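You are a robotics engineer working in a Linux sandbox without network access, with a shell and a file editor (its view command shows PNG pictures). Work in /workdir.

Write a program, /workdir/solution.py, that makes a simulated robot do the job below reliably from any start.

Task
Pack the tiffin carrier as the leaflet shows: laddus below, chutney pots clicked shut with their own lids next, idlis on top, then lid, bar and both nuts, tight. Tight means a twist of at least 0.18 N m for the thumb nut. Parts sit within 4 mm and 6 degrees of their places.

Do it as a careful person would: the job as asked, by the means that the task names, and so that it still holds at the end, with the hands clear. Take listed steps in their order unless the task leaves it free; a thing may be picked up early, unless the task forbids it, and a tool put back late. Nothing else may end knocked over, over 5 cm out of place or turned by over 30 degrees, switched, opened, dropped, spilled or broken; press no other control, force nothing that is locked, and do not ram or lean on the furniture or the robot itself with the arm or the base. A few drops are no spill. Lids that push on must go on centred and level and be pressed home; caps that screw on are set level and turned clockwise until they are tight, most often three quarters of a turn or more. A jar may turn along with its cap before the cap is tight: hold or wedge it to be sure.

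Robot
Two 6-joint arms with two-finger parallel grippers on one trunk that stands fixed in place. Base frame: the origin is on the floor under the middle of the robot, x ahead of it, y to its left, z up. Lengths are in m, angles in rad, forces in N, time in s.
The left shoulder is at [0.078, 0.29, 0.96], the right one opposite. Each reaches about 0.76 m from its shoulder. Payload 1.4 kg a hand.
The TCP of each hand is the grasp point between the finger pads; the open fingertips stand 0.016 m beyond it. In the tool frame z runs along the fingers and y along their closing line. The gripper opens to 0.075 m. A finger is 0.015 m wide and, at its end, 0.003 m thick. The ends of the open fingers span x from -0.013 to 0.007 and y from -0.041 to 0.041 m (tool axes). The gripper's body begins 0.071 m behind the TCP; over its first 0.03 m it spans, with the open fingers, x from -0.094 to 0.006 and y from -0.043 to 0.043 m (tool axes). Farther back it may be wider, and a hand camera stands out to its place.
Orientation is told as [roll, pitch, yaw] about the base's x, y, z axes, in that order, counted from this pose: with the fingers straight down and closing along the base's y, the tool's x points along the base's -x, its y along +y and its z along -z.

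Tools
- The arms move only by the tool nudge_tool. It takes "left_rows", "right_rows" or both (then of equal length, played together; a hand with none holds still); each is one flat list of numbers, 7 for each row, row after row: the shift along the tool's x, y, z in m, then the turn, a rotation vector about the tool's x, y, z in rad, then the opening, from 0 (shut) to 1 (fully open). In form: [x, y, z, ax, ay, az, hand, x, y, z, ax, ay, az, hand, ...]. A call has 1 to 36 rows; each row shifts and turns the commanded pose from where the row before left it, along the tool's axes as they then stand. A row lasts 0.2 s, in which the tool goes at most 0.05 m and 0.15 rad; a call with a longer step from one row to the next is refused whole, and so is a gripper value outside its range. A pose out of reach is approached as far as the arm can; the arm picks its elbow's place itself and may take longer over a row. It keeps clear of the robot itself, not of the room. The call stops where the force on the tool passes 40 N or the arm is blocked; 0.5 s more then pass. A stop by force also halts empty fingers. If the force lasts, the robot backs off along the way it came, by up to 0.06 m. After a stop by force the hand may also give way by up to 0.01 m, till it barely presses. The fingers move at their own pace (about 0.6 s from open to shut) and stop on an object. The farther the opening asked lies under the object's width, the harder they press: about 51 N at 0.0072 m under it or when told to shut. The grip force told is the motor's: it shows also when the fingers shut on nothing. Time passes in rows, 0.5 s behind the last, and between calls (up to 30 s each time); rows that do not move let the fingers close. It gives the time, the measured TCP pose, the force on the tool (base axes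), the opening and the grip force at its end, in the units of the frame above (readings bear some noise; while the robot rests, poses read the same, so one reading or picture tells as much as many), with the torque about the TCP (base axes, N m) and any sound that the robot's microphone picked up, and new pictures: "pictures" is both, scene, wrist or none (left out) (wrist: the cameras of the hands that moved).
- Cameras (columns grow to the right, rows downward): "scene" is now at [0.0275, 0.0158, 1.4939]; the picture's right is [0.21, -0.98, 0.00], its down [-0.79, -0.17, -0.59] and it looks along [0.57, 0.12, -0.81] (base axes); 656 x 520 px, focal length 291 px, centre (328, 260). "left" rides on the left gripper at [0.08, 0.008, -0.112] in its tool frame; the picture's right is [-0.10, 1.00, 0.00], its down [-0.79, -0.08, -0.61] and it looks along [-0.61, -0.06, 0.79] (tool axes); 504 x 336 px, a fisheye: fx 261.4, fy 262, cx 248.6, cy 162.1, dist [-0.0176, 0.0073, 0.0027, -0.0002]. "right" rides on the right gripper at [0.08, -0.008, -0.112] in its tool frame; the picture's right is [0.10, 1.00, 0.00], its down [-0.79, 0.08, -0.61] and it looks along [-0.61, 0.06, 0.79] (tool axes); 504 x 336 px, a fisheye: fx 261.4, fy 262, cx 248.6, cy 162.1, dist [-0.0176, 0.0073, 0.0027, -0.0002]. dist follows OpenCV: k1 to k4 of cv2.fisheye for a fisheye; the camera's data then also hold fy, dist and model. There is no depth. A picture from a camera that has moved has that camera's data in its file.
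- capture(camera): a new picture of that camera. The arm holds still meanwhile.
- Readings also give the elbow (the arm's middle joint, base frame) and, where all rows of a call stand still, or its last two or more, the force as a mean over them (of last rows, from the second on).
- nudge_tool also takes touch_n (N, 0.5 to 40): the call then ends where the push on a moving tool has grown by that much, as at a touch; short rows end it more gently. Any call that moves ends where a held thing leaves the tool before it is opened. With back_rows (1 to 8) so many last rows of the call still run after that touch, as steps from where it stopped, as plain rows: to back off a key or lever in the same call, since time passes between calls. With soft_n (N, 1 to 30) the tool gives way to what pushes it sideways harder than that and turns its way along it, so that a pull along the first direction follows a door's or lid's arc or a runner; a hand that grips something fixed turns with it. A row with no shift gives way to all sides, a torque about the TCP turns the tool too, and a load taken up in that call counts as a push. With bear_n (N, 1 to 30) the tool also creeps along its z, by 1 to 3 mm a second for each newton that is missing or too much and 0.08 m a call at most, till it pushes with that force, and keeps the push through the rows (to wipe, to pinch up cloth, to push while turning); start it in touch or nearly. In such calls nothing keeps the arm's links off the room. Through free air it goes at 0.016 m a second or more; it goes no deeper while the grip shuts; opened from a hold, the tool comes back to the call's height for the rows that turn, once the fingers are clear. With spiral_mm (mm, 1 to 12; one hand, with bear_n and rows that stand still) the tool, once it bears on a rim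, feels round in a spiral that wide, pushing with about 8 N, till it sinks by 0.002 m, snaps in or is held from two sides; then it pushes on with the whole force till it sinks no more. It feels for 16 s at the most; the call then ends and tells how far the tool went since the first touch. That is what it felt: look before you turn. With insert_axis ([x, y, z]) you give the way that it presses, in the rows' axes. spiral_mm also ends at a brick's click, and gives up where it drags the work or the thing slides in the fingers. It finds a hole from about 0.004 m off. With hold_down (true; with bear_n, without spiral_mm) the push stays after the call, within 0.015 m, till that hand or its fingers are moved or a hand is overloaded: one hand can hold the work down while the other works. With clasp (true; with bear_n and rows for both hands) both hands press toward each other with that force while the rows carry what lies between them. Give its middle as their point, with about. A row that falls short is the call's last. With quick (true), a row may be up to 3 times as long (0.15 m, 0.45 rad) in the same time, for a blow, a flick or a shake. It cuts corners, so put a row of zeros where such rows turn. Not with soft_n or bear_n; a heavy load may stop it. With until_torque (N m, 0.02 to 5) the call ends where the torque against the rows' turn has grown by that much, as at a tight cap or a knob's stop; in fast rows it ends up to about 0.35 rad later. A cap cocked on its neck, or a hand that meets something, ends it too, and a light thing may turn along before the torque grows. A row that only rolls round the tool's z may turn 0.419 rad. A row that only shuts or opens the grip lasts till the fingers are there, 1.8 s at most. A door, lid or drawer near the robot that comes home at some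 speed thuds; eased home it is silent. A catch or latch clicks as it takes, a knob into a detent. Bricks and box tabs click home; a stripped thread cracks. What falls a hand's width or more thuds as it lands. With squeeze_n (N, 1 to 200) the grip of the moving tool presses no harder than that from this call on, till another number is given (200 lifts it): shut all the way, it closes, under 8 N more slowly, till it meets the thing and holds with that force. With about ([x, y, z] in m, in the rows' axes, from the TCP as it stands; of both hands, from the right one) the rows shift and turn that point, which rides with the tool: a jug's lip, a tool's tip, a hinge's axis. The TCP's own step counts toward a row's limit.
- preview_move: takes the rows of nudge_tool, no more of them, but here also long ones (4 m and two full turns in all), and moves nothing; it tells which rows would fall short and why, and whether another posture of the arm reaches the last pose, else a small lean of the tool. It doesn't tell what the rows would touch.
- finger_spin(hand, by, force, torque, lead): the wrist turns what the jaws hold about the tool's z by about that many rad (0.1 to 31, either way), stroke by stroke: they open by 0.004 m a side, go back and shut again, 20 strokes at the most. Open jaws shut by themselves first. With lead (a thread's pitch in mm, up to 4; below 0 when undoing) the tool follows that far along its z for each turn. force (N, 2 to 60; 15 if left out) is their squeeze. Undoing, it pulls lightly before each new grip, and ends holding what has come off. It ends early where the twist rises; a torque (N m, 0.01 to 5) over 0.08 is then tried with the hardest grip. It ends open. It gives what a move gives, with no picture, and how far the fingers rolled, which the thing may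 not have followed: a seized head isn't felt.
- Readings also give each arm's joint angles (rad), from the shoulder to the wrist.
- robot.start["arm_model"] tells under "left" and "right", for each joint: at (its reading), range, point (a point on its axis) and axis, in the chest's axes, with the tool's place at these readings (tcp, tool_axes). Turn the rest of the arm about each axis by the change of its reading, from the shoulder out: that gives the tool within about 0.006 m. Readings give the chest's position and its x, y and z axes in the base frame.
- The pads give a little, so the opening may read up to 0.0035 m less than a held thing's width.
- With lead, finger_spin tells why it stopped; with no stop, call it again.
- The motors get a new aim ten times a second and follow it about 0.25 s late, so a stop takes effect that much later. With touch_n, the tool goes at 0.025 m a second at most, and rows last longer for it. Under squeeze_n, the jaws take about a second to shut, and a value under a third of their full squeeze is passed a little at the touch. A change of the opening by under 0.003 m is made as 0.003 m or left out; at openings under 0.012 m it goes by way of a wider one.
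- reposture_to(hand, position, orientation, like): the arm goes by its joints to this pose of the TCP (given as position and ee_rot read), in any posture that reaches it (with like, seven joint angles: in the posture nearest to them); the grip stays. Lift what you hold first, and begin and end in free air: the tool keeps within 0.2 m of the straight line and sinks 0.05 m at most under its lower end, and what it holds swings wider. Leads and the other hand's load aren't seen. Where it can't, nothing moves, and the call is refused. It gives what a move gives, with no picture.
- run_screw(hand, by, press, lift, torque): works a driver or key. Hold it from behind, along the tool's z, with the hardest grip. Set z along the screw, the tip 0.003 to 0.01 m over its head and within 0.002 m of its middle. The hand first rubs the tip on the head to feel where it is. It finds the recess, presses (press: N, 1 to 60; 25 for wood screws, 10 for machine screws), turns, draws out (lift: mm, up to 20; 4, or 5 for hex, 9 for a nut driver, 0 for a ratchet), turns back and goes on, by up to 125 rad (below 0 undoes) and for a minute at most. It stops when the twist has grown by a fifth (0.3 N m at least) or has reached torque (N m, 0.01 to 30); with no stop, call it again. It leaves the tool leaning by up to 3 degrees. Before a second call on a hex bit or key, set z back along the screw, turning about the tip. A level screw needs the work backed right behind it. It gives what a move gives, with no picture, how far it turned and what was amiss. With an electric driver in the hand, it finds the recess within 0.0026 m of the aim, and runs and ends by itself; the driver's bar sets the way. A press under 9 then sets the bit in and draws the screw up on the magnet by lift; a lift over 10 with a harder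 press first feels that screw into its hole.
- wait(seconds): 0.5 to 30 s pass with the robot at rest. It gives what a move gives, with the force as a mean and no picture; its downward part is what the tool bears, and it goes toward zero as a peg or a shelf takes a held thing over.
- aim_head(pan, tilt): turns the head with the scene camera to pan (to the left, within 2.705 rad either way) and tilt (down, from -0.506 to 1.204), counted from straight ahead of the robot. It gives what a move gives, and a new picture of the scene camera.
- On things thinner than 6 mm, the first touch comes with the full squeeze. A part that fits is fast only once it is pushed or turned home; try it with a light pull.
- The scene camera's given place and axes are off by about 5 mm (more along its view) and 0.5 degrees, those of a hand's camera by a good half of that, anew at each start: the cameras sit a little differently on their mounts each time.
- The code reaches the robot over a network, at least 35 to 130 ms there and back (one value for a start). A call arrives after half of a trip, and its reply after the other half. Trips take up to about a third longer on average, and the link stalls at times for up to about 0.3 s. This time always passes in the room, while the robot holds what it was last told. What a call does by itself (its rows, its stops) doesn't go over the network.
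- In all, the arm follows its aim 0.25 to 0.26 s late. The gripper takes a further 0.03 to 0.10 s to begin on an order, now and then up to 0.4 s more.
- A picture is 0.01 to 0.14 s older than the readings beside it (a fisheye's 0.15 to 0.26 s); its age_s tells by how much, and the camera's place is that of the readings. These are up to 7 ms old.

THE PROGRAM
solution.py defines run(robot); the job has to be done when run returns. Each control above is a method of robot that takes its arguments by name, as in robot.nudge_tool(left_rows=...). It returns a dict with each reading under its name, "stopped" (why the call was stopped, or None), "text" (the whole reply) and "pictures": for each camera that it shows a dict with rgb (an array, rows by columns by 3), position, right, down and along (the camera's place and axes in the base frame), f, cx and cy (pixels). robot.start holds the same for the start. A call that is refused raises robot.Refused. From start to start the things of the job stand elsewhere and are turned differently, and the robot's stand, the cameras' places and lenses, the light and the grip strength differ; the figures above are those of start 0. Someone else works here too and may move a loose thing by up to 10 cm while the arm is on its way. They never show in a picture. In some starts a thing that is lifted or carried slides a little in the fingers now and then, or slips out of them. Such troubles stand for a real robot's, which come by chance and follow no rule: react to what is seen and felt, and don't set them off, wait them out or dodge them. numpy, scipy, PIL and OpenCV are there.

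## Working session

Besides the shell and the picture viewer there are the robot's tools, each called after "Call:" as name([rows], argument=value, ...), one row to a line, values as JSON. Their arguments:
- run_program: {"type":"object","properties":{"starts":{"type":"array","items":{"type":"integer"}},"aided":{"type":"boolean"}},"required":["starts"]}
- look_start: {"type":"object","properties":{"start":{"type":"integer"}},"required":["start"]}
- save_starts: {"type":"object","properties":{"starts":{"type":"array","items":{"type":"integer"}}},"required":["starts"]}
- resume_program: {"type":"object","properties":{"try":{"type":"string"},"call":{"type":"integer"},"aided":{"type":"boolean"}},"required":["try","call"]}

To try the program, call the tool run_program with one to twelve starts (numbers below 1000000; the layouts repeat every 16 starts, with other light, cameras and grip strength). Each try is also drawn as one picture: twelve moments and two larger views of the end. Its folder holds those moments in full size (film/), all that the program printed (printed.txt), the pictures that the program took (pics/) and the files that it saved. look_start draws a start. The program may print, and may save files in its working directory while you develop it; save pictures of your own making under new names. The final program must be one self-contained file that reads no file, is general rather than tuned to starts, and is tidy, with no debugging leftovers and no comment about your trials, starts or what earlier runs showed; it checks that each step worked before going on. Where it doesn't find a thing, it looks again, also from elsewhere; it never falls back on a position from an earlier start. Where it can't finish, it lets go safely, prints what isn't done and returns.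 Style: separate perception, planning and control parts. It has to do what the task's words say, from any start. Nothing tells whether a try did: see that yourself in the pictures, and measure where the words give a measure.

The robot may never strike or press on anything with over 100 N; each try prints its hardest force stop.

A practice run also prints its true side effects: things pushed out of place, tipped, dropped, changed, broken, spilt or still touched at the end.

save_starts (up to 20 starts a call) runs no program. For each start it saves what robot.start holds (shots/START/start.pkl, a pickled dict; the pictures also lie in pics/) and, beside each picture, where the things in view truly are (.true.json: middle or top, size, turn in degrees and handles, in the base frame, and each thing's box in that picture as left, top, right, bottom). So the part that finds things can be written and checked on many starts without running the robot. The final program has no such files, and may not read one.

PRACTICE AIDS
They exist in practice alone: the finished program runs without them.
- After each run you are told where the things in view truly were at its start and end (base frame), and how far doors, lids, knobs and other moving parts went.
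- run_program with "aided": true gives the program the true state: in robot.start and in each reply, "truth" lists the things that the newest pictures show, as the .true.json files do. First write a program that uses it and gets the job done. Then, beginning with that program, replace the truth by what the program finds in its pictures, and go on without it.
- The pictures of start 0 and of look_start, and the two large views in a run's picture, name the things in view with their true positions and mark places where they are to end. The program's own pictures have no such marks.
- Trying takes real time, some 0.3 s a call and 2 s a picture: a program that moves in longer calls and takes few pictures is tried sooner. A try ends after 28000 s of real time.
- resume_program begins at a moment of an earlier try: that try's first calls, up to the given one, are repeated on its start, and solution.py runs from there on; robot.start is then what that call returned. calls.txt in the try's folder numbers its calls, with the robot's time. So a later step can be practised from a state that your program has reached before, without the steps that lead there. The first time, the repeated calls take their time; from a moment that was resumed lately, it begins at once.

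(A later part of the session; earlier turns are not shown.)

```bash
cd /workdir; cat src/i_steps.py
```

```text
# =====================================================================================
# Handling: picking things up, fitting them, and making good what goes wrong.
# =====================================================================================

COARSE = Tolerance(0.003, 0.01, 0.05, 0.06)
ROUGH = Tolerance(0.002, 0.005, 0.03, 0.04)
FAIR = Tolerance(0.0009, 0.0012, 0.025, 0.02)
LOOSE = Tolerance(0.001, 0.0012, 0.04, 0.1)
CLOSE = Tolerance(0.0007, 0.0015, 0.025, 0.008)
CENTRED = Tolerance(0.0005, 0.0015, 0.025, 0.1)


class Handler(Surveyor):
    def __init__(self, robot):
        super().__init__(robot)
        self.busy = self.hands["right"]     # the hand that is at work
        self.goal = None                    # of what it carries

    def use(self, name):
        """The hand for the next step; the other one makes way."""
        if self.busy.name != name:
            self.park(self.busy)
            self.world.loosen(self.world.group(self.frame), on_level(0.002, 0.01))
        self.busy = self.hands[name]
        return self.busy

    def both_hands(self):
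        return self.busy, self.hands[other_hand(self.busy.name)]

    def park_both(self):
        for hand in self.both_hands():
            self.park(hand)

    # ---- keeping track ----

    def look(self, hand, tries=1):
        """Takes a picture; what is not where it should be is looked for near there."""
        world, load = self.world, hand.held
        if load and load.part.period:
            world.loosen([load], SLIDE, hand.at)
        picture = hand.look(tries)
        if load and load.share < CLEAR_SHARE and not load.covered:
            world.regain(picture, load, 5 * SLIDE, hand.at, sinking=load.part.hole is None)
        for thing in world.things:
            loose = not (thing.packed or thing.holder or isinstance(thing.part, Tray))
            if loose and thing.sight == "missed" and gap(hand.at, thing.pose)[0] < 0.25:
                world.refind(picture, thing)
        return picture

    def locate(self, hand, thing):
        """Looks round for a thing, first from where it would show best if it had stayed put."""
        views = self.planner.poses_facing(hand.name, thing.pose[:3, 3], (0.17, 0.27), hand.opening)
        view = self.planner.clearest(hand.name, views[:30], [thing], hand.opening)
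        if view is not None:
            hand.go(view)
            self.look(hand, 3)
            if thing.sight == "seen":
                return
        places = [(thing.pose[:3, 3], 4)] + [(other.pose[:3, 3], 3) for other in (self.trays[hand.name], self.frame)]
        for place, count in places:
            for picture in self.tour(hand, place + 0.02 * EZ, (0.22, 0.36), count):
                if thing.sight == "seen" or self.world.refind(picture, thing, 0.2, place):
                    return
        raise Missing(thing)

    def confirm(self, hand, thing, place):
        """Makes sure that a thing still stands at this place."""
        self.look(hand)
        distance, angle = gap(place, thing.pose)
        if thing.sight == "missed":
            raise Missing(thing)
        if distance > 0.008 or thing.part.period and angle > 0.12:
            raise Setback(f"the {thing} has been moved")

    def carrier(self):
        return [thing for thing in self.world.things if thing.packed and not thing.covered]

    def hover(self, hand, place, seen=False):
        """Goes to a pose over the carrier, which place() works out, and makes sure that the carrier is there."""
        hand.go(place(), 0.02 if hand.held else 0.028)
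        self.look(hand, 2)
        wide = [thing for thing in self.carrier() if thing.part.radius > 0.05]
        if not (seen or any(thing.sight == "seen" for thing in wide)):
            self.locate(hand, max(wide, key=lambda thing: thing.pose[2, 3]))
            hand.go(place(), 0.02)
            self.look(hand, 2)
        hand.way_out = hand.at[2, 3]

    # ---- picking up and putting down ----

    def pick(self, hand, thing, hold, lift):
        place = thing.pose
        hand.come_out()
        hand.opening = thing.opening
        hand.go(shifted(place @ hold, EZ * (lift if thing.packed and not thing.part.period else HOVER)))
        self.confirm(hand, thing, place)
        hand.way_out = hand.at[2, 3]
        hand.settle(shifted(thing.pose @ hold, EZ * (hand.at - thing.pose @ hold)[2, 3]), COARSE, tries=2)
        hand.straight(shifted(thing.pose @ hold, EZ * 0.001))
        hand.settle(thing.pose @ hold, FAIR, tries=6)
        self.confirm(hand, thing, place)
        if thing.packed:
            hand.way_out = hand.at[2, 3] + lift
        hand.shut_on(thing, hold)
        hand.come_out()
        self.look(hand, 2)

    def fetch(self, hand, things, goals):
        """Picks up one of these things, unless the hand has one; gives it and its goal."""
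        if not hand.held:
            self.pick(hand, *self.planner.best_hold(hand.name, things, goals)[1:], goals[0].lift)
        self.goal = self.planner.best_goal(hand.name, hand.held, goals)
        return hand.held, self.goal

    def peek(self, hand, T):
        """Looks past a wide load at the carrier from beside a pose, till a view changes little; tells if it showed."""
        shifts = [r * heading(a) + z * EZ for r, z in ((0.05, 0.005), (0.08, 0.01)) for a in np.arange(12) * np.pi / 6]
        views, seen = np.array([shifted(T, by) for by in shifts]), False
        for _ in range(3):
            view, before = self.planner.clearest(hand.name, views, self.carrier(), hand.width), self.frame.pose
            if view is None:
                break
            hand.go(view, 0.02)
            self.world.loosen(self.world.group(self.frame), on_level(0.001, 0.01))
            self.look(hand, 3)
            seen |= any(thing.sight == "seen" for thing in self.carrier())
            distance, angle = gap(before, self.frame.pose)
            if distance < 0.0025 and angle < 0.012:
                break
            views = views[np.linalg.norm(views[:, :3, 3] - view[:3, 3], axis=1) > 0.045]
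        return seen

    def approach(self, hand, goal):
        """Carries a thing to above its goal."""
        def place():
            return hand.bringing(goal.above(goal.lift))

        self.hover(hand, place, hand.held.part.radius > 0.05 and self.peek(hand, place()))
        hand.settle(place(), ROUGH, hand.held.pose[:3, 3], 4)

    def height(self, thing, goal, points=np.zeros((1, 3))):
        """How high the highest of these points of a thing stands over its place at the goal."""
        return (apply(inverse(goal.pose) @ self.world.where(thing), points) - points)[..., 2].max()

    def dip_through(self, hand, goal, height, before, beyond, tolerance, point):
        """Takes exact aim with a held thing from a little farther up, and dips it through a height over its goal."""
        def start():
            return hand.before_dip(hand.bringing(goal.above(height)), before, point)

        tolerance = tolerance.along(-hand.swing(point) / hand.swing(point)[2])
        hand.straight(start())
        for _ in range(3):
            self.look(hand, 3)
            if tolerance.allows(hand.at, start(), point):
                break
            hand.settle(start(), tolerance, point)
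        if hand.held.sight == "missed":
            raise Setback(f"the {hand.held} has shifted in the fingers")
        hand.dip((apply(hand.at, point) - apply(hand.bringing(goal.above(height)), point))[2] + beyond, point)

    def enter(self, hand, goal, mouth, holes):
        """Brings the holes of a held part over the rods' tips, which it meets this high over its goal."""
        thing, part, misses = hand.held, hand.held.part, []
        point, tolerance = apply(thing.pose, holes.mean(0)), CLOSE if part.period else CENTRED
        view = unit((inverse(goal.pose) @ hand.at)[:3, 0] * [1, 1, 0])
        for _ in range(4 if part.period else 10):
            aim = goal.moved(pose(p=next_try(misses, part.catch, view)))
            self.world.loosen([self.frame], on_level(0.0004, 0.004) * isinstance(part, Nut))
            self.dip_through(hand, aim, mouth, part.sight, 0.0085, tolerance, point)
            self.look(hand)
            if 0.0025 < mouth - self.height(thing, goal, holes) < 0.006:
                hand.dip(0.004, point)
                self.look(hand)
            if mouth - self.height(thing, goal, holes) > 0.0055:
                return
            misses.append(apply(inverse(goal.pose) @ self.world.where(thing), holes.mean(0)))
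            hand.dip(-0.008 - part.sight, point)
        self.world.loosen(self.world.group(self.frame), on_level(0.002, 0.03))
        raise Setback(f"the {thing} does not go onto the rods")

    def lower(self, hand, goal, tolerance, overshoot):
        """Takes a held thing straight down to its goal. In a tin, its mirror images would mislead the eye."""
        thing = hand.held
        hand.straight(hand.bringing(goal.above(0.007)), free=False)
        thing.covered = not thing.part.period
        self.look(hand)
        thing.covered = False
        hand.settle(hand.bringing(goal.above(0.006)), tolerance, thing.pose[:3, 3], 8)
        hand.straight(hand.bringing(goal.above(-overshoot)), 0.004, free=False)

    def leave(self, hand, goal, spread, drop=0.004):
        """Lets go of a thing that is no higher than this over its goal, and looks where it has come to rest."""
        thing = hand.held
        if self.height(thing, goal) > drop:
            raise Setback(f"the {thing} does not go all the way down")
        hand.let_go()
        self.world.put(thing, goal.pose, spread, goal.base)
        self.world.loosen(self.world.group(self.frame), on_level(0.0005, 0.004))
        hand.come_out()
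        picture = self.look(hand, 2)
        if thing.sight != "seen":
            self.world.regain(picture, thing, 2.5 * spread)
        if thing.sight != "seen":
            self.locate(hand, thing)

    @staticmethod
    def sits_at(thing, goal):
        off, part = move_of(inverse(goal.pose) @ thing.pose), thing.part
        return (thing.sight == "seen" and np.hypot(*off[:2]) < part.play and abs(off[2]) < 0.75 * part.play
                and np.linalg.norm(off[3:6 if part.period else 5]) < 0.08)

    def approve(self, thing, goal):
        """Counts a thing as packed for good, if it is seen to sit at its goal."""
        if not self.sits_at(thing, goal):
            raise Setback(f"the {thing} does not sit right")
        thing.done = True

    def set_down(self, hand, goal):
        """Sets what the hand holds on the table or a tray."""
        thing = hand.held
        hand.go(hand.bringing(goal.above(goal.lift)), 0.016)
        self.look(hand, 2)
        hand.way_out = hand.at[2, 3] + 0.02
        self.lower(hand, goal, ROUGH, 0.002)
        hand.let_go()
        self.world.set_down(thing)
        hand.come_out()
        self.locate(hand, thing)

    def put_back(self, hand):
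        self.goal = None
        self.set_down(hand, self.planner.best_goal(hand.name, hand.held, [Goal(None, hand.held.home, HOVER)]))

    # ---- setbacks ----

    def recover(self, setback, let_go):
        """Gets the hands into the open, finds again what has gone missing, and puts a load back if told to."""
        hand, goal, missing = self.busy, self.goal, getattr(setback, "thing", None)
        if hand.has_lost_load():
            missing = hand.held
            if goal and goal.base and np.hypot(*(self.world.where(missing) - goal.pose)[:2, 3]) < 0.015:
                self.world.put(missing, goal.pose, np.array([0.003, 0.003, 0.003, 0.03, 0.03, 0.0]), goal.base)
            else:
                self.world.set_down(missing)
        for each in self.both_hands():
            each.come_out()
        if missing and not missing.holder:
            self.locate(hand, missing)
        elif hand.held and let_go:
            self.put_back(hand)

    def persist(self, step, *arguments, tries=7):
        """Does a step, and tries it again after setbacks; every other time with a fresh hold."""
        setback = None
        for attempt in range(tries):
            try:
                if setback:
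                    self.recover(setback, attempt % 2 == 0)
                return step(*arguments)
            except Setback as latest:
                print(latest)
                setback = latest
        raise setback

    def withdraw(self):
        """Puts back what a hand still holds, or else opens it low over where that came from, and parks both hands."""
        def clear():
            self.recover(None, True)
            self.park_both()

        def give_up():
            hand = self.busy
            if hand.held:
                hand.go(hand.bringing(shifted(hand.held.home, 0.003 * EZ)), 0.012)
                hand.let_go()
            for hand in self.hands.values():
                hand.set_grip(MAX_OPENING if hand.way_out is None else hand.width + 0.012)
                hand.rise(0.05)

        for attempt in (clear, clear, clear, give_up):
            try:
                return attempt()
            except Exception as trouble:
                print(f"the hands are not clear: {trouble}")
```

```bash
cd /workdir; cat src/j_pack.py
```

```text
# =====================================================================================
# The steps of the leaflet.
# =====================================================================================

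SNUG_TWIST, TIGHT_TWIST = 0.12, 0.30
WIND_STEP = 0.025
NUT_OPENING = Nut.width + Nut.release
GRIPPING = Tolerance(0.0012, 0.002, 0.04, 0.15)


class Packer(Handler):
    def __init__(self, robot):
        super().__init__(robot)
        self.stack = []         # what has been threaded on the rods
        self.nuts = {}          # by the side of their rod
        self.tight = set()      # the hands whose nut has been felt to be tight

    def to_do(self, kind, colour=None):
        """The things of a kind that are yet to be packed; one that lies amiss in the carrier comes first."""
        things = [thing for thing in self.world.all(kind) if not thing.done and colour in (None, thing.part.colour)]
        return [thing for thing in things if thing.packed] or things

    def sort_tins(self):
        self.planner.unknown_top = TABLE_Z
        tins = sorted(self.world.all(Tin), key=lambda tin: -self.seat_votes.get(tin, 0.0))
        for tin in tins:
            tin.part = PotTin() if tin is tins[0] else DividedTin()

    def table_edge(self, y):
        """How far ahead the table begins."""
        world, picture = self.world, self.overview()
        first_tray = min(tray.pose[0, 3] for tray in self.trays.values()) - TRAY_HALF_X
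        places, wood, free = world.top_view(picture, "wood", np.array([first_tray - 0.04, y, TABLE_Z]), 0.09)
        wooden = wood.sum(1) > 0.8 * free.sum(1) + 10
        return places[wooden.argmax(), 0, 0] + 0.01 if wooden.any() else first_tray

    def work_spot(self):
        """Where both arms reach over the frame."""
        y = max(apply(self.trays["right"].pose, [-0.13, TRAY_HALF_Y, 0])[1] + 0.085, -0.06)
        spot = np.array([max(self.table_edge(y) + 0.07, 0.27), y, TABLE_Z])
        return flat_pose(*spot, bearing(spot - self.world.arms["right"].kin.shoulder) - np.pi / 2)

    def place_frame(self):
        frame, world, goal = self.frame, self.world, Goal(None, self.work_spot(), 0.03)
        for _ in range(4):
            distance, angle = min((gap(frame.pose @ T, goal.pose) for T in frame.part.turns()), key=lambda g: g[1])
            if distance < 0.015 and angle < 0.15 and not frame.holder:
                return
            hand = self.use(frame.holder or max(HANDS, key=lambda name: self.planner.best_hold(name, [frame], [goal])[0]))
            self.set_down(hand, self.fetch(hand, [frame], [goal])[1])
        raise Setback("the frame does not stay where it is put")

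    def thread(self, name, kind):
        """Puts a tin, the lid or the bar on the rods, down onto what is there."""
        hand, things = self.use(name), self.to_do(kind)
        part = things[0].part
        z = PLATE_H + TIN_STEP * min(len(self.stack), 3) + (LID_EAR_Z if kind is Bar else 0.0)
        mouth, holes = ROD_TOP - part.hole - z, grid([-ROD_X, ROD_X], [0], [part.hole])
        thing, goal = self.fetch(hand, things, [Goal(self.frame, pose(p=EZ * z), mouth + 0.014)])
        self.approach(hand, goal)
        self.enter(hand, goal, mouth, holes)
        self.lower(hand, goal, FAIR, 0.003)
        for covered in self.carrier():
            covered.covered = not covered.part.period
        self.leave(hand, goal, np.array([0.001, 0.001, 0.0015, 0.015, 0.015, 0.012]))
        self.approve(thing, goal)
        self.stack.append(thing)

    def add_food(self, kind):
        """Puts a laddu or an idli into the free quarter of the top tin that is hardest to reach."""
        hand, tin, things = self.use("right"), self.stack[-1], self.to_do(kind)
        part = things[0].part
        taken = [apply(inverse(tin.pose), thing.pose[:3, 3]) for thing in self.world.all(kind) if thing.done]
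        places = [place for place in FOOD_RING * heading((np.arange(4) + 0.5) * np.pi / 2)
                  if not any((np.sign(place[:2]) == np.sign(other[:2])).all() for other in taken)]
        if things[0].packed and any(self.sits_at(things[0], Goal(tin, pose(p=place + EZ * TIN_FLOOR), 0.0)) for place in places):
            things[0].done = True
            return
        quarters = [[Goal(tin, pose(p=place + EZ * (TIN_FLOOR + drop)), TIN_H + 0.004, 0.5 * drop)
                     for drop in part.drops] for place in places]
        goals = min(quarters, key=lambda goals: self.planner.goal_ease(hand.name, part, goals[1], part.holds(), things).max())
        thing, goal = self.fetch(hand, things, goals)
        self.approach(hand, goal)
        self.lower(hand, goal, LOOSE, 0.0)
        hand.settle(hand.bringing(goal.pose), LOOSE, thing.pose[:3, 3], 8)
        if np.hypot(*(self.world.where(thing) - goal.pose)[:2, 3]) > 0.0025:
            raise Setback(f"the {thing} does not get to its place")
        drop = goal.offset[2, 3] - TIN_FLOOR
        rest = goal.moved(pose(p=-EZ * drop))
        self.leave(hand, rest, np.array([0.0015, 0.0015, 0.001, 0.0, 0.0, 0.0]), drop + 0.003)
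        self.approve(thing, rest)

    def add_pot(self, colour):
        hand, tin = self.use("right"), self.stack[-1]
        side = np.sign(tin.pose[1, 0]) * (1 if colour == "green" else -1)
        goals = [Goal(tin, pose(p=[side * SEAT_X, 0, TIN_FLOOR]), TIN_H + 0.008)]
        pot, goal = self.fetch(hand, self.to_do(Pot, colour), goals)
        self.approach(hand, goal)
        self.lower(hand, goal, FAIR, 0.002)
        self.leave(hand, goal, np.array([0.001, 0.001, 0.001, 0.01, 0.01, 0.0]), 0.002)
        self.approve(pot, goal)

    def close_pot(self, colour):
        """Sets a pot's own lid on it, and presses it till it clicks."""
        hand, (cap,) = self.use("right"), self.to_do(Cap, colour)
        pot = next(pot for pot in self.world.all(Pot) if pot.part.colour == colour)
        if not (hand.clicked and cap.packed):
            hand.clicked = False
            self.set_cap(hand, cap, pot)
            self.click(hand, cap, pot)
        if not hand.clicked:
            raise Setback(f"the {cap} did not click")
        cap.done = True

    def set_cap(self, hand, cap, pot):
        _, goal = self.fetch(hand, [cap], [Goal(pot, pose(p=EZ * (POT_H - CAP_SKIRT)), 0.045)])
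        if pot.covered:
            pot.covered = False
            self.world.loosen([pot], on_level(0.0015, 0.0))
        self.approach(hand, goal)
        self.dip_through(hand, goal, CAP_SKIRT, 0.003, 0.0025, CENTRED, cap.pose[:3, 3])
        pot.covered = True
        self.leave(hand, goal, np.array([0.001, 0.001, 0.002, 0.03, 0.03, 0.0]), CAP_SKIRT + 0.003)

    def click(self, hand, cap, pot):
        """Presses on the middle of a pot's lid with the shut fingers, harder each time."""
        if lean_of(cap.pose) > 0.12:
            raise Setback(f"the {cap} lies askew")
        push = inverse(cap.pose) @ self.planner.best_push(hand.name, apply(cap.pose, EZ * CAP_H), [pot, cap])
        hand.opening = 0.0
        self.hover(hand, lambda: shifted(cap.pose @ push, 0.025 * EZ))
        hand.straight(shifted(cap.pose @ push, 0.004 * EZ))
        hand.settle(shifted(cap.pose @ push, 0.003 * EZ), LOOSE, FINGERTIP[0], 5)
        hand.straight(shifted(cap.pose @ push, -0.002 * EZ), 0.004, free=False)
        for force in (12, 20, 26, 32, 36):
            if not hand.clicked:
                hand.press(force, FINGERTIP[0])
        hand.come_out()
        self.world.loosen([cap], np.array([0.0005, 0.0005, 0.002, 0.02, 0.02, 0.0]))
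        self.look(hand, 2)

    # ---- the nuts ----

    def add_nut(self, side):
        """Sets a nut on a rod, where it slides down to the thread."""
        hand, self.frame.part = self.use("right"), StackedFrame()
        rod = Goal(self.frame, pose(p=[side * ROD_X, 0, ROD_TOP - NUT_SLIDE]), NUT_SLIDE + 0.017)
        nut, goal = self.fetch(hand, self.to_do(Nut), [rod])
        self.approach(hand, goal)
        self.enter(hand, goal, NUT_SLIDE, np.zeros((1, 3)))
        self.nuts[side] = nut
        hand.let_go()
        self.world.put(nut, goal.pose, np.array([0.001, 0.001, 0.001, 0.01, 0.01, 0.0]), self.frame)
        nut.done = True

    def nut_gap(self, nut):
        """How far a nut has yet to go down its rod."""
        return nut.pose[2, 3] - (self.frame.pose[2, 3] + ROD_TOP - NUT_SLIDE - NUT_TRAVEL)

    def reach_round(self, hand, nut, hold):
        """Brings the open fingers round a nut; gives the point of the hand that lies on its axis."""
        point = inverse(hold)[:3, 3]
        hand.relax()
        hand.set_grip(NUT_OPENING, hand.squeeze)
        if np.linalg.norm(apply(hand.at, point) - nut.pose[:3, 3]) < 0.012:
            hand.spin(hand_coordinates(nut.pose @ hold)[5] - hand_coordinates(hand.at)[5], point)
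            hand.relax()
        else:
            self.world.loosen(self.world.group(self.frame), on_level(0.002, 0.01))
            self.hover(hand, lambda: shifted(nut.pose @ hold, EZ * HOVER))
        hand.way_out = (nut.pose @ hold)[2, 3] + HOVER
        distance, angle = gap(hand.at, nut.pose @ hold)
        if distance > 0.003 or angle > 0.07:
            hand.straight(nut.pose @ hold)
        self.world.loosen(self.world.group(self.frame), on_level(0.001, 0.01))
        self.look(hand)
        hand.settle(nut.pose @ hold, GRIPPING, point, 3)
        return point

    def pinch_nut(self, hand, nut, squeeze):
        hand.set_grip(0.0, squeeze)
        if not hand.grips(nut.part):
            raise Missing(nut)

    def run_down(self, side, spare):
        """Turns a nut, stroke by stroke, till it bears on the bar or is only a spare distance short of it."""
        if side not in self.nuts or not self.nuts[side].done:
            self.add_nut(side)
        nut, stops, turned = self.nuts[side], 0, 0.0
        hand = self.use(self.planner.turning_hand(nut))
        while self.nut_gap(nut) > spare:
            if turned > 10 * 2 * np.pi:
                raise Setback("the nut does not go down its rod")
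            hold, angle = self.planner.stroke(hand.name, nut, NUT_OPENING, np.pi)
            point = self.reach_round(hand, nut, hold)
            self.pinch_nut(hand, nut, LIGHT_SQUEEZE)
            turned += max(angle, 1.5)
            try:
                hand.spin(-angle, point, 3.0, until_torque=SNUG_TWIST)
            except Stopped:
                stops += 1
                if self.nut_gap(nut) < 0.0015 * stops:
                    return
            else:
                nut.pose, stops = shifted(nut.pose, -EZ * PITCH * angle / (2 * np.pi)), 0
            self.world.loosen([nut], np.array([0, 0, 0.0002, 0, 0, 0]))

    def steady(self, hand, nut, other_nut):
        """Holds the carrier by a nut, out of the way of the hand that is to turn the other nut."""
        hand.come_out()
        self.reach_round(hand, nut, self.planner.steadying_hold(hand.name, nut, NUT_OPENING, other_nut.pose[:3, 3]))
        self.pinch_nut(hand, nut, FULL_SQUEEZE)

    def tighten(self, name):
        """One hand turns the nut on its side till the twist, beyond that of the empty hand, is well over
        what is asked. The other hand holds the other nut, so that the carrier does not turn along."""
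        nuts = dict(zip(HANDS, sorted(self.nuts.values(), key=lambda nut: -nut.pose[1, 3])))
        hand, nut, helper, turned = self.hands[name], nuts[name], self.hands[other_hand(name)], 0.0
        self.busy = helper
        self.steady(helper, nuts[helper.name], nut)
        self.busy = hand
        hand.come_out()
        for _ in range(8):
            hold, angle = self.planner.stroke(name, nut, NUT_OPENING, 1.4)
            point = self.reach_round(hand, nut, hold)
            idle = np.mean(list(hand.wind(point, WIND_STEP, 6))[2:])
            hand.relax()
            self.pinch_nut(hand, nut, FULL_SQUEEZE)
            twists = [0.0, 0.0]
            for twist in hand.wind(point, WIND_STEP, int(angle / WIND_STEP) - 6):
                twists, turned = twists + [twist - idle], turned + WIND_STEP
                print("twist %.2f %.2f" % (twist, idle), "%.3f" % hand_coordinates(hand.at)[5])
                if turned > 0.35:
                    self.tight.discard(helper.name)
                if np.median(twists[-3:]) > TIGHT_TWIST:
                    hand.relax()
                    self.tight.add(name)
                    return
        raise Setback("the nut does not get tight")

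    def tighten_nuts(self):
        """Tightens the nuts in turn: one that has gone far may have eased the other."""
        self.park_both()
        for name in ("right", "left") * 4:
            if name not in self.tight:
                self.tighten(name)
        if len(self.tight) < 2:
            raise Setback("the nuts do not stay tight")

    def steps(self):
        """What is to be done, in the order of the leaflet: a name, a method and its arguments."""
        colours = ("green", "red")
        return ([("finding the trays and the frame", self.find_layout)]
                + [(f"finding the parts on the {side}", self.survey, side) for side in ("right", "left")]
                + [("telling the tins apart", self.sort_tins), ("setting the frame ready", self.place_frame),
                   ("the bottom tin", self.thread, "left", DividedTin)]
                + [(f"laddu {count}", self.add_food, Laddu) for count in range(1, 5)]
                + [("the pot tin", self.thread, "left", PotTin)]
                + [(f"the {colour} pot", self.add_pot, colour) for colour in colours]
                + [(f"the {colour} pot's lid", self.close_pot, colour) for colour in colours]
                + [("the top tin", self.thread, "left", DividedTin)]
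                + [(f"idli {count}", self.add_food, Idli) for count in range(1, 5)]
                + [("the lid", self.thread, "left", Lid), ("the bar", self.thread, "right", Bar)]
                + [("putting on a nut", self.run_down, side, 0.001) for side in (1, -1)]
                + [("running a nut down", self.run_down, side, -0.002) for side in (-1, 1)]
                + [("tightening the nuts", self.tighten_nuts)])


def run(robot):
    packer = Packer(robot)
    steps = packer.steps()
    try:
        while steps:
            packer.persist(*steps[0][1:])
            steps.pop(0)
        print("the tiffin carrier is packed")
    except Exception as trouble:
        print(f"{trouble}; not done: " + ", ".join(name for name, *_ in steps))
    packer.withdraw()
```

```bash
cd /workdir; cat src/a_geometry.py src/b_arm.py
```

```text
import cv2
import numpy as np
from scipy import ndimage
from scipy.spatial.transform import Rotation


class Setback(Exception):
    """Something did not go as planned; the step may be tried again."""


class Missing(Setback):
    """A thing is not where it was thought to be."""

    def __init__(self, thing):
        super().__init__(f"the {thing} is not to be seen")
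        self.thing = thing


class Stopped(Setback):
    """The robot ended a move early."""


# =====================================================================================
# Geometry helpers. A pose is a 4 x 4 matrix; lengths are in m, angles in rad.
# =====================================================================================

EX, EY, EZ = np.eye(3)
FINGERS_DOWN = np.diag([-1.0, 1.0, -1.0])


def unit(v):
    v = np.asarray(v, float)
    return v / (np.linalg.norm(v, axis=-1, keepdims=True) + 1e-12)


def wrap(angle, period=2 * np.pi):
    return (angle + period / 2) % period - period / 2


def heading(angle):
    angle = np.asarray(angle, float)
    return np.stack([np.cos(angle), np.sin(angle), np.zeros_like(angle)], -1)


def bearing(v):
    return float(np.arctan2(v[1], v[0]))


def skew(v):
    return np.array([[0.0, -v[2], v[1]], [v[2], 0.0, -v[0]], [-v[1], v[0], 0.0]])


def turn(vector):
    """Rotation matrix of a rotation vector."""
    return cv2.Rodrigues(np.asarray(vector, float).reshape(3, 1))[0]


def turn_vector(R):
    """Rotation vector of a rotation matrix."""
    s = np.array([R[2, 1] - R[1, 2], R[0, 2] - R[2, 0], R[1, 0] - R[0, 1]]) / 2
    sine, cosine = np.linalg.norm(s), (R[0, 0] + R[1, 1] + R[2, 2] - 1) / 2
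    if cosine < -0.9:
        return Rotation.from_matrix(R).as_rotvec()
    return s * (np.arctan2(sine, cosine) / sine) if sine > 1e-9 else s


def orthonormal(M):
    U, _, V = np.linalg.svd(M)
    return U @ V


def pose(R=None, p=None):
    T = np.eye(4)
    if R is not None:
        T[:3, :3] = R
    if p is not None:
        T[:3, 3] = p
    return T


def flat_pose(x, y, z, yaw=0.0):
    return pose(turn(EZ * yaw), (x, y, z))


def inverse(T):
    return pose(T[:3, :3].T, -T[:3, :3].T @ T[:3, 3])


def apply(T, points):
    return np.asarray(points, float) @ T[:3, :3].T + T[:3, 3]


def shifted(T, by):
    return pose(T[:3, :3], T[:3, 3] + by)


def yaw_of(T):
    return bearing(T[:3, 0])


def lean_of(T):
    return float(np.arccos(np.clip(T[2, 2], -1, 1)))


def small_move(x):
    """Pose of a small move, given as shift and rotation vector."""
    return pose(turn(x[3:6]), x[:3])


def move_of(T):
    return np.r_[T[:3, 3], turn_vector(T[:3, :3])]


def adjoint(T):
    """Carries a small move from the frame T into its parent frame."""
    A = np.zeros((6, 6))
    A[:3, :3] = A[3:, 3:] = T[:3, :3]
    A[:3, 3:] = skew(T[:3, 3]) @ T[:3, :3]
    return A


def blend(A, B, t):
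    return pose(A[:3, :3] @ turn(t * turn_vector(A[:3, :3].T @ B[:3, :3])), A[:3, 3] + t * (B[:3, 3] - A[:3, 3]))


def gap(A, B):
    """Distance and angle between two poses."""
    return (float(np.linalg.norm(A[:3, 3] - B[:3, 3])),
            float(np.linalg.norm(turn_vector(A[:3, :3].T @ B[:3, :3]))))


def turned_about(T, point, vector):
    R = turn(vector)
    return pose(R, point - R @ point) @ T


def about(axis, angles):
    """Stack of rotations about one of the coordinate axes."""
    angles = np.asarray(angles, float)
    R = np.zeros(angles.shape + (3, 3))
    i, j = (axis + 1) % 3, (axis + 2) % 3
    R[..., axis, axis] = 1
    R[..., i, i] = R[..., j, j] = np.cos(angles)
    R[..., j, i] = np.sin(angles)
    R[..., i, j] = -R[..., j, i]
    return R


def hand_pose(c):
    """Hand poses from rows of x, y, z, roll, pitch, yaw; at zero angles the fingers point down."""
    c = np.asarray(c, float)
    T = np.zeros(c.shape[:-1] + (4, 4))
    T[..., :3, :3] = about(2, c[..., 5]) @ about(1, c[..., 4]) @ about(0, c[..., 3]) @ FINGERS_DOWN
    T[..., :3, 3] = c[..., :3]
    T[..., 3, 3] = 1
    return T


def hand_coordinates(T):
    return np.r_[T[:3, 3], Rotation.from_matrix(T[:3, :3] @ FINGERS_DOWN).as_euler("xyz")]


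def grid(*axes):
    """All combinations of the given values, one in each row."""
    return np.stack(np.meshgrid(*axes, indexing="ij"), -1).reshape(-1, len(axes)).astype(float)


# =====================================================================================
# Arm model: ideal kinematics, and the errors that lie between readings and real hand.
# =====================================================================================

JOINT_SLOTS = [0, 1, 3, 4, 5, 6]
MAX_OPENING = 0.075
LEAST_SLACK = 0.035     # nearer to its end, a joint does not follow its aim
FULL_SQUEEZE, LIGHT_SQUEEZE, SOFT_SQUEEZE = 200, 12, 3
FINGERTIP = np.array([[0.007, 0.0, 0.016], [-0.008, 0.0, 0.016]])


def read_pose(reply, hand):
    return hand_pose([*reply[hand + "_position"], *reply[hand + "_ee_rot"]])


def camera_pose(shot):
    axes = np.array([shot["right"], shot["down"], shot["along"]], float).T
    return pose(orthonormal(axes), shot["position"])


def finger_spheres():
    """Spheres (x, y, z, radius) that fill the finger on the tool's +y side when it is shut."""
    spheres = []
    for z in (14.5, 11, 7, 3, -2, -7, -12, -18, -25, -33, -42, -54):
        r = np.interp(z, (-65, -50, -12, 16), (11, 10.5, 3, 1.5))
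        back = np.interp(z, (-45, -32, 16), (-88, -55, -8)) + 1.2 * r
        count = int((7.5 - r - back) / max(5, 1.3 * r)) + 2
        spheres += [(x, r, z, r) for x in np.linspace(back, 7.5 - r, count)]
    spheres += [(x, 17, -60, 5) for x in np.linspace(-84, 4, 12)]
    return np.array(spheres) / 1000


FINGER = finger_spheres()
PALM = np.vstack([grid(np.linspace(-78, -10, 5), np.linspace(-29, 29, 4), [-82], [17]),
                  grid(np.linspace(-88, 0, 12), [-39, 39], [-72, -94], [6]),
                  grid([-88, 0], np.linspace(-32, 32, 9), [-72, -94], [6]),
                  grid([-44], [0], [-110, -130, -150], [31])]) / 1000
CAMERA_BOOM = np.vstack([grid(np.linspace(-10, 65, 7), [0], [-126], [10]), [[85, 0, -122, 23]]]) / 1000


def hand_spheres(opening):
    """The gripper and its camera, in the tool frame."""
    finger = FINGER + [0, opening / 2, 0, 0]
    return np.vstack([finger, finger * [1, -1, 1, 1], PALM, CAMERA_BOOM])


def carried(T, spheres):
    """Spheres after a move by a pose, or by each of a stack of poses."""
    centres = spheres[:, :3] @ np.swapaxes(T[..., :3, :3], -1, -2) + T[..., None, :3, 3]
    return np.concatenate([centres, np.broadcast_to(spheres[:, 3:], centres.shape[:-1] + (1,))], -1)


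class Kinematics:
    """Closed-form kinematics of a yaw-pitch-pitch-pitch-yaw-roll arm; works on stacks."""

    def __init__(self, start, hand):
        model = start["arm_model"][hand]
        chest = np.array(start["chest position"], float)
        points = np.array(model["point"])[JOINT_SLOTS] + chest
        axes = unit(np.array(model["axis"])[JOINT_SLOTS])
        tool = pose(orthonormal(np.array(model["tool_axes"]).T), np.array(model["tcp"]) + chest)
        self.limits = np.array(model["range"])[JOINT_SLOTS]
        self.shoulder = np.r_[points[0, :2], points[1, 2]]
        wrist = points[4] + axes[4] * ((points[5] - points[4]) @ axes[4])
        self.links = [np.linalg.norm(b - a) for a, b in
                      zip([self.shoulder, *points[1:4]], [*points[1:4], wrist])]
        self.wrist = apply(inverse(tool), wrist) * [1, 0, 1]
        self.sign, self.zero = np.ones(6), np.zeros(6)
        ideal = self.solve(tool)
        self.sign = np.sign((self.chain(ideal)[2] * axes).sum(1))
        self.zero = ideal - self.sign * np.array(model["at"])[JOINT_SLOTS]

    def chain(self, q):
        """Tool pose, and a point and the direction of each joint's axis."""
        c = np.asarray(q) * self.sign + self.zero
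        swing = about(2, c[..., 0])
        upper, fore, wrist = (swing @ about(1, c[..., 1:k].sum(-1)) for k in (2, 3, 4))
        p1 = self.shoulder + self.links[0] * swing[..., 0]
        p2 = p1 + self.links[1] * upper[..., 2]
        p3 = p2 + self.links[2] * fore[..., 0]
        p4 = p3 - self.links[3] * wrist[..., 2]
        R = wrist @ about(0, c[..., 4]) @ about(2, c[..., 5])
        T = np.zeros(c.shape[:-1] + (4, 4))
        T[..., :3, :3] = R @ FINGERS_DOWN
        T[..., :3, 3] = p4 - T[..., :3, :3] @ self.wrist
        T[..., 3, 3] = 1
        points = np.stack([0 * p1 + self.shoulder, p1, p2, p3, p4, p4], -2)
        axes = np.stack([swing[..., 2]] + [swing[..., 1]] * 3 + [wrist[..., 0], R[..., 2]], -2)
        return T, points, axes * self.sign[:, None]

    def tool(self, q):
        return self.chain(q)[0]

    def solve(self, T):
        """Joint angles for a tool pose; NaN where it is out of reach."""
        w = T[..., :3, 3] + T[..., :3, :3] @ self.wrist - self.shoulder
        c0 = np.arctan2(w[..., 1], w[..., 0])
        M = about(2, -c0) @ T[..., :3, :3] @ FINGERS_DOWN
        c4 = np.arcsin(np.clip(-M[..., 1, 2], -1, 1))
        c5 = np.arctan2(M[..., 1, 0], M[..., 1, 1])
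        pitch = np.arctan2(M[..., 0, 2], M[..., 2, 2])
        ahead = np.hypot(w[..., 0], w[..., 1]) - self.links[0] + self.links[3] * np.sin(pitch)
        up = w[..., 2] + self.links[3] * np.cos(pitch)
        a, b, d = self.links[1], self.links[2], np.hypot(ahead, up)
        with np.errstate(invalid="ignore"):
            c1 = np.arctan2(ahead, up) - np.arccos((a * a + d * d - b * b) / (2 * a * d))
        fore = np.arctan2(a * np.cos(c1) - up, ahead - a * np.sin(c1))
        c = np.stack([c0, c1, fore - c1, pitch - fore, c4, c5], -1)
        return (c - self.zero) * self.sign

    def slack(self, q):
        """Least distance of any joint from its end, the stretched elbow included."""
        room = np.minimum(q - self.limits[:, 0], self.limits[:, 1] - q).min(-1)
        bend = q[..., 2] * self.sign[2] + self.zero[2] + np.pi / 2
        return np.nan_to_num(np.minimum(room, (bend - 0.3) / 3), nan=-1.0)

    def weight_torques(self, q):
        """Rough torque of the links' weight about each joint."""
        T, P, A = self.chain(q)
        hand = T[..., :3, 3] + T[..., :3, :3] @ [-0.04, 0.0, -0.09]
        middles = np.concatenate([(P[..., :5, :] + P[..., 1:, :]) / 2, hand[..., None, :]], -2)
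        weights = 9.81 * np.array([0.0, 1.2, 1.0, 0.45, 0.4, 0.9])
        borne = np.triu(np.tile(weights, (6, 1)))
        lever = borne @ middles - borne.sum(1)[:, None] * P
        return (np.cross(lever, -EZ) * A).sum(-1)


class ArmModel:
    """Where the hand and its camera really are, given the readings and learnt errors."""

    OFFSET, BASE, SAG, PLAY, DRIFT, MOUNT = (slice(6 * i, 6 * i + 6) for i in range(6))
    USUAL = np.r_[np.zeros(12), 0.0, 0.0006, 0.0005, 0.005, 0.005, 0.0,
                  0.0025, 0.0, 0.0, 0.0005, 0.002, 0.001, np.zeros(12)]
    DRIFT_SPREAD = np.array([0.0005] * 3 + [0.0016] * 3)
    SPREAD = np.r_[0.015, 0.02, 0.02, 0.05, 0.04, 0.05,
                   0.012, 0.008, 0.008, 0.015, 0.025, 0.015,
                   0.0, 0.001, 0.0015, 0.005, 0.005, 0.0,
                   0.0015, 0.0005, 0.0005, 0.001, 0.001, 0.001,
                   DRIFT_SPREAD,
                   0.003, 0.003, 0.003, 0.004, 0.004, 0.004]

    def __init__(self, start, hand):
        self.hand = hand
        self.kin = Kinematics(start, hand)
        self.errors = self.USUAL.copy()
        self.side = np.zeros(6)
        self.q = np.array(start[hand + "_joint angles"])[JOINT_SLOTS]
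        self.read(start)
        self.stated_mount = inverse(read_pose(start, hand)) @ camera_pose(start["pictures"][hand])

    def read(self, reply, way=()):
        """Takes new readings; way lists joint angles that were passed since the last."""
        q = np.array(reply[self.hand + "_joint angles"])[JOINT_SLOTS]
        T, P, A = self.kin.chain(q)
        told = read_pose(reply, self.hand)
        J = np.vstack([np.cross(A, T[:3, 3] - P).T / 1e-4, A.T / 4e-4, np.eye(6) / 8e-4])
        miss = np.r_[(told[:3, 3] - T[:3, 3]) / 1e-4, turn_vector(told[:3, :3] @ T[:3, :3].T) / 4e-4, np.zeros(6)]
        for passed in [*way, q + np.linalg.lstsq(J, miss, rcond=None)[0]]:
            self.side = self.side_after(self.side, passed - self.q)
            self.q = passed
        self.opening = float(reply[self.hand + "_grip_width"])

    def side_after(self, side, step):
        """Which flank of its play each joint lies on (-1 to 1) after a step."""
        return np.clip(side + step / np.maximum(self.errors[self.PLAY], 0.001), -1, 1)

    def base(self):
        at = pose(p=self.kin.shoulder)
        return at @ small_move(self.errors[self.BASE]) @ inverse(at)

    def bend(self, q, side):
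        e = self.errors
        return e[self.OFFSET] + e[self.SAG] * self.kin.weight_torques(q) - e[self.PLAY] * side

    def tool(self, q=None):
        q = self.q if q is None else q
        return self.base() @ self.kin.tool(q + self.bend(q, self.side)) @ small_move(self.errors[self.DRIFT])

    def mount(self):
        return self.stated_mount @ small_move(self.errors[self.MOUNT])

    def camera(self):
        return self.tool() @ self.mount()

    def solve(self, T, side=0.0):
        """Readings at which the real hand is at T."""
        links = self.kin.solve(inverse(self.base()) @ T @ inverse(small_move(self.errors[self.DRIFT])))
        return links - self.bend(links - self.errors[self.OFFSET], side)

    def slack(self, T):
        return self.kin.slack(self.solve(T))

    def within_reach(self, T):
        """A pose, leaned outward about the fingertips as far as the wrist needs to get there."""
        tips = apply(T, FINGERTIP.mean(0))
        axis, leans = heading(bearing(tips - self.kin.shoulder) - np.pi / 2), np.arange(0, 0.2, 0.01)
        leaned = np.array([turned_about(T, tips, axis * lean) for lean in leans])
        return leaned[np.argmax(np.minimum(self.slack(leaned), LEAST_SLACK) - 0.2 * leans)]

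    def link_spheres(self, q):
        """Spheres that fill the arm from its shoulder to its wrist."""
        P = apply(self.base(), self.kin.chain(q + self.errors[self.OFFSET])[1])
        ahead = unit(np.cross(P[..., 4, :] - P[..., 3, :], np.cross(P[..., 2, :] - P[..., 1, :],
                                                                    P[..., 3, :] - P[..., 2, :])))
        centres = [P[..., j, :] + t * (P[..., j + 1, :] - P[..., j, :]) for j in (1, 2) for t in np.arange(6) / 6]
        centres += [P[..., 3, :], P[..., 4, :], P[..., 4, :] + 0.045 * ahead]
        radii = np.array([0.055] * 7 + [0.045] * 6 + [0.038, 0.032])
        centres = np.stack(centres, -2)
        return np.concatenate([centres, np.broadcast_to(radii[:, None], centres.shape[:-1] + (1,))], -1)

    def spheres(self):
        return np.vstack([carried(self.tool(), hand_spheres(self.opening)), self.link_spheres(self.q)])

    def sensitivity(self):
        """How the real hand moves (base axes) with each of the errors."""
        _, P, A = self.kin.chain(self.q + self.bend(self.q, self.side))
        joints = adjoint(self.base()) @ np.vstack([np.cross(P, A).T, A.T])
        return np.hstack([joints, adjoint(pose(p=self.kin.shoulder)), joints * self.kin.weight_torques(self.q),
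                          -joints * self.side, adjoint(self.tool()), np.zeros((6, 6))])
```

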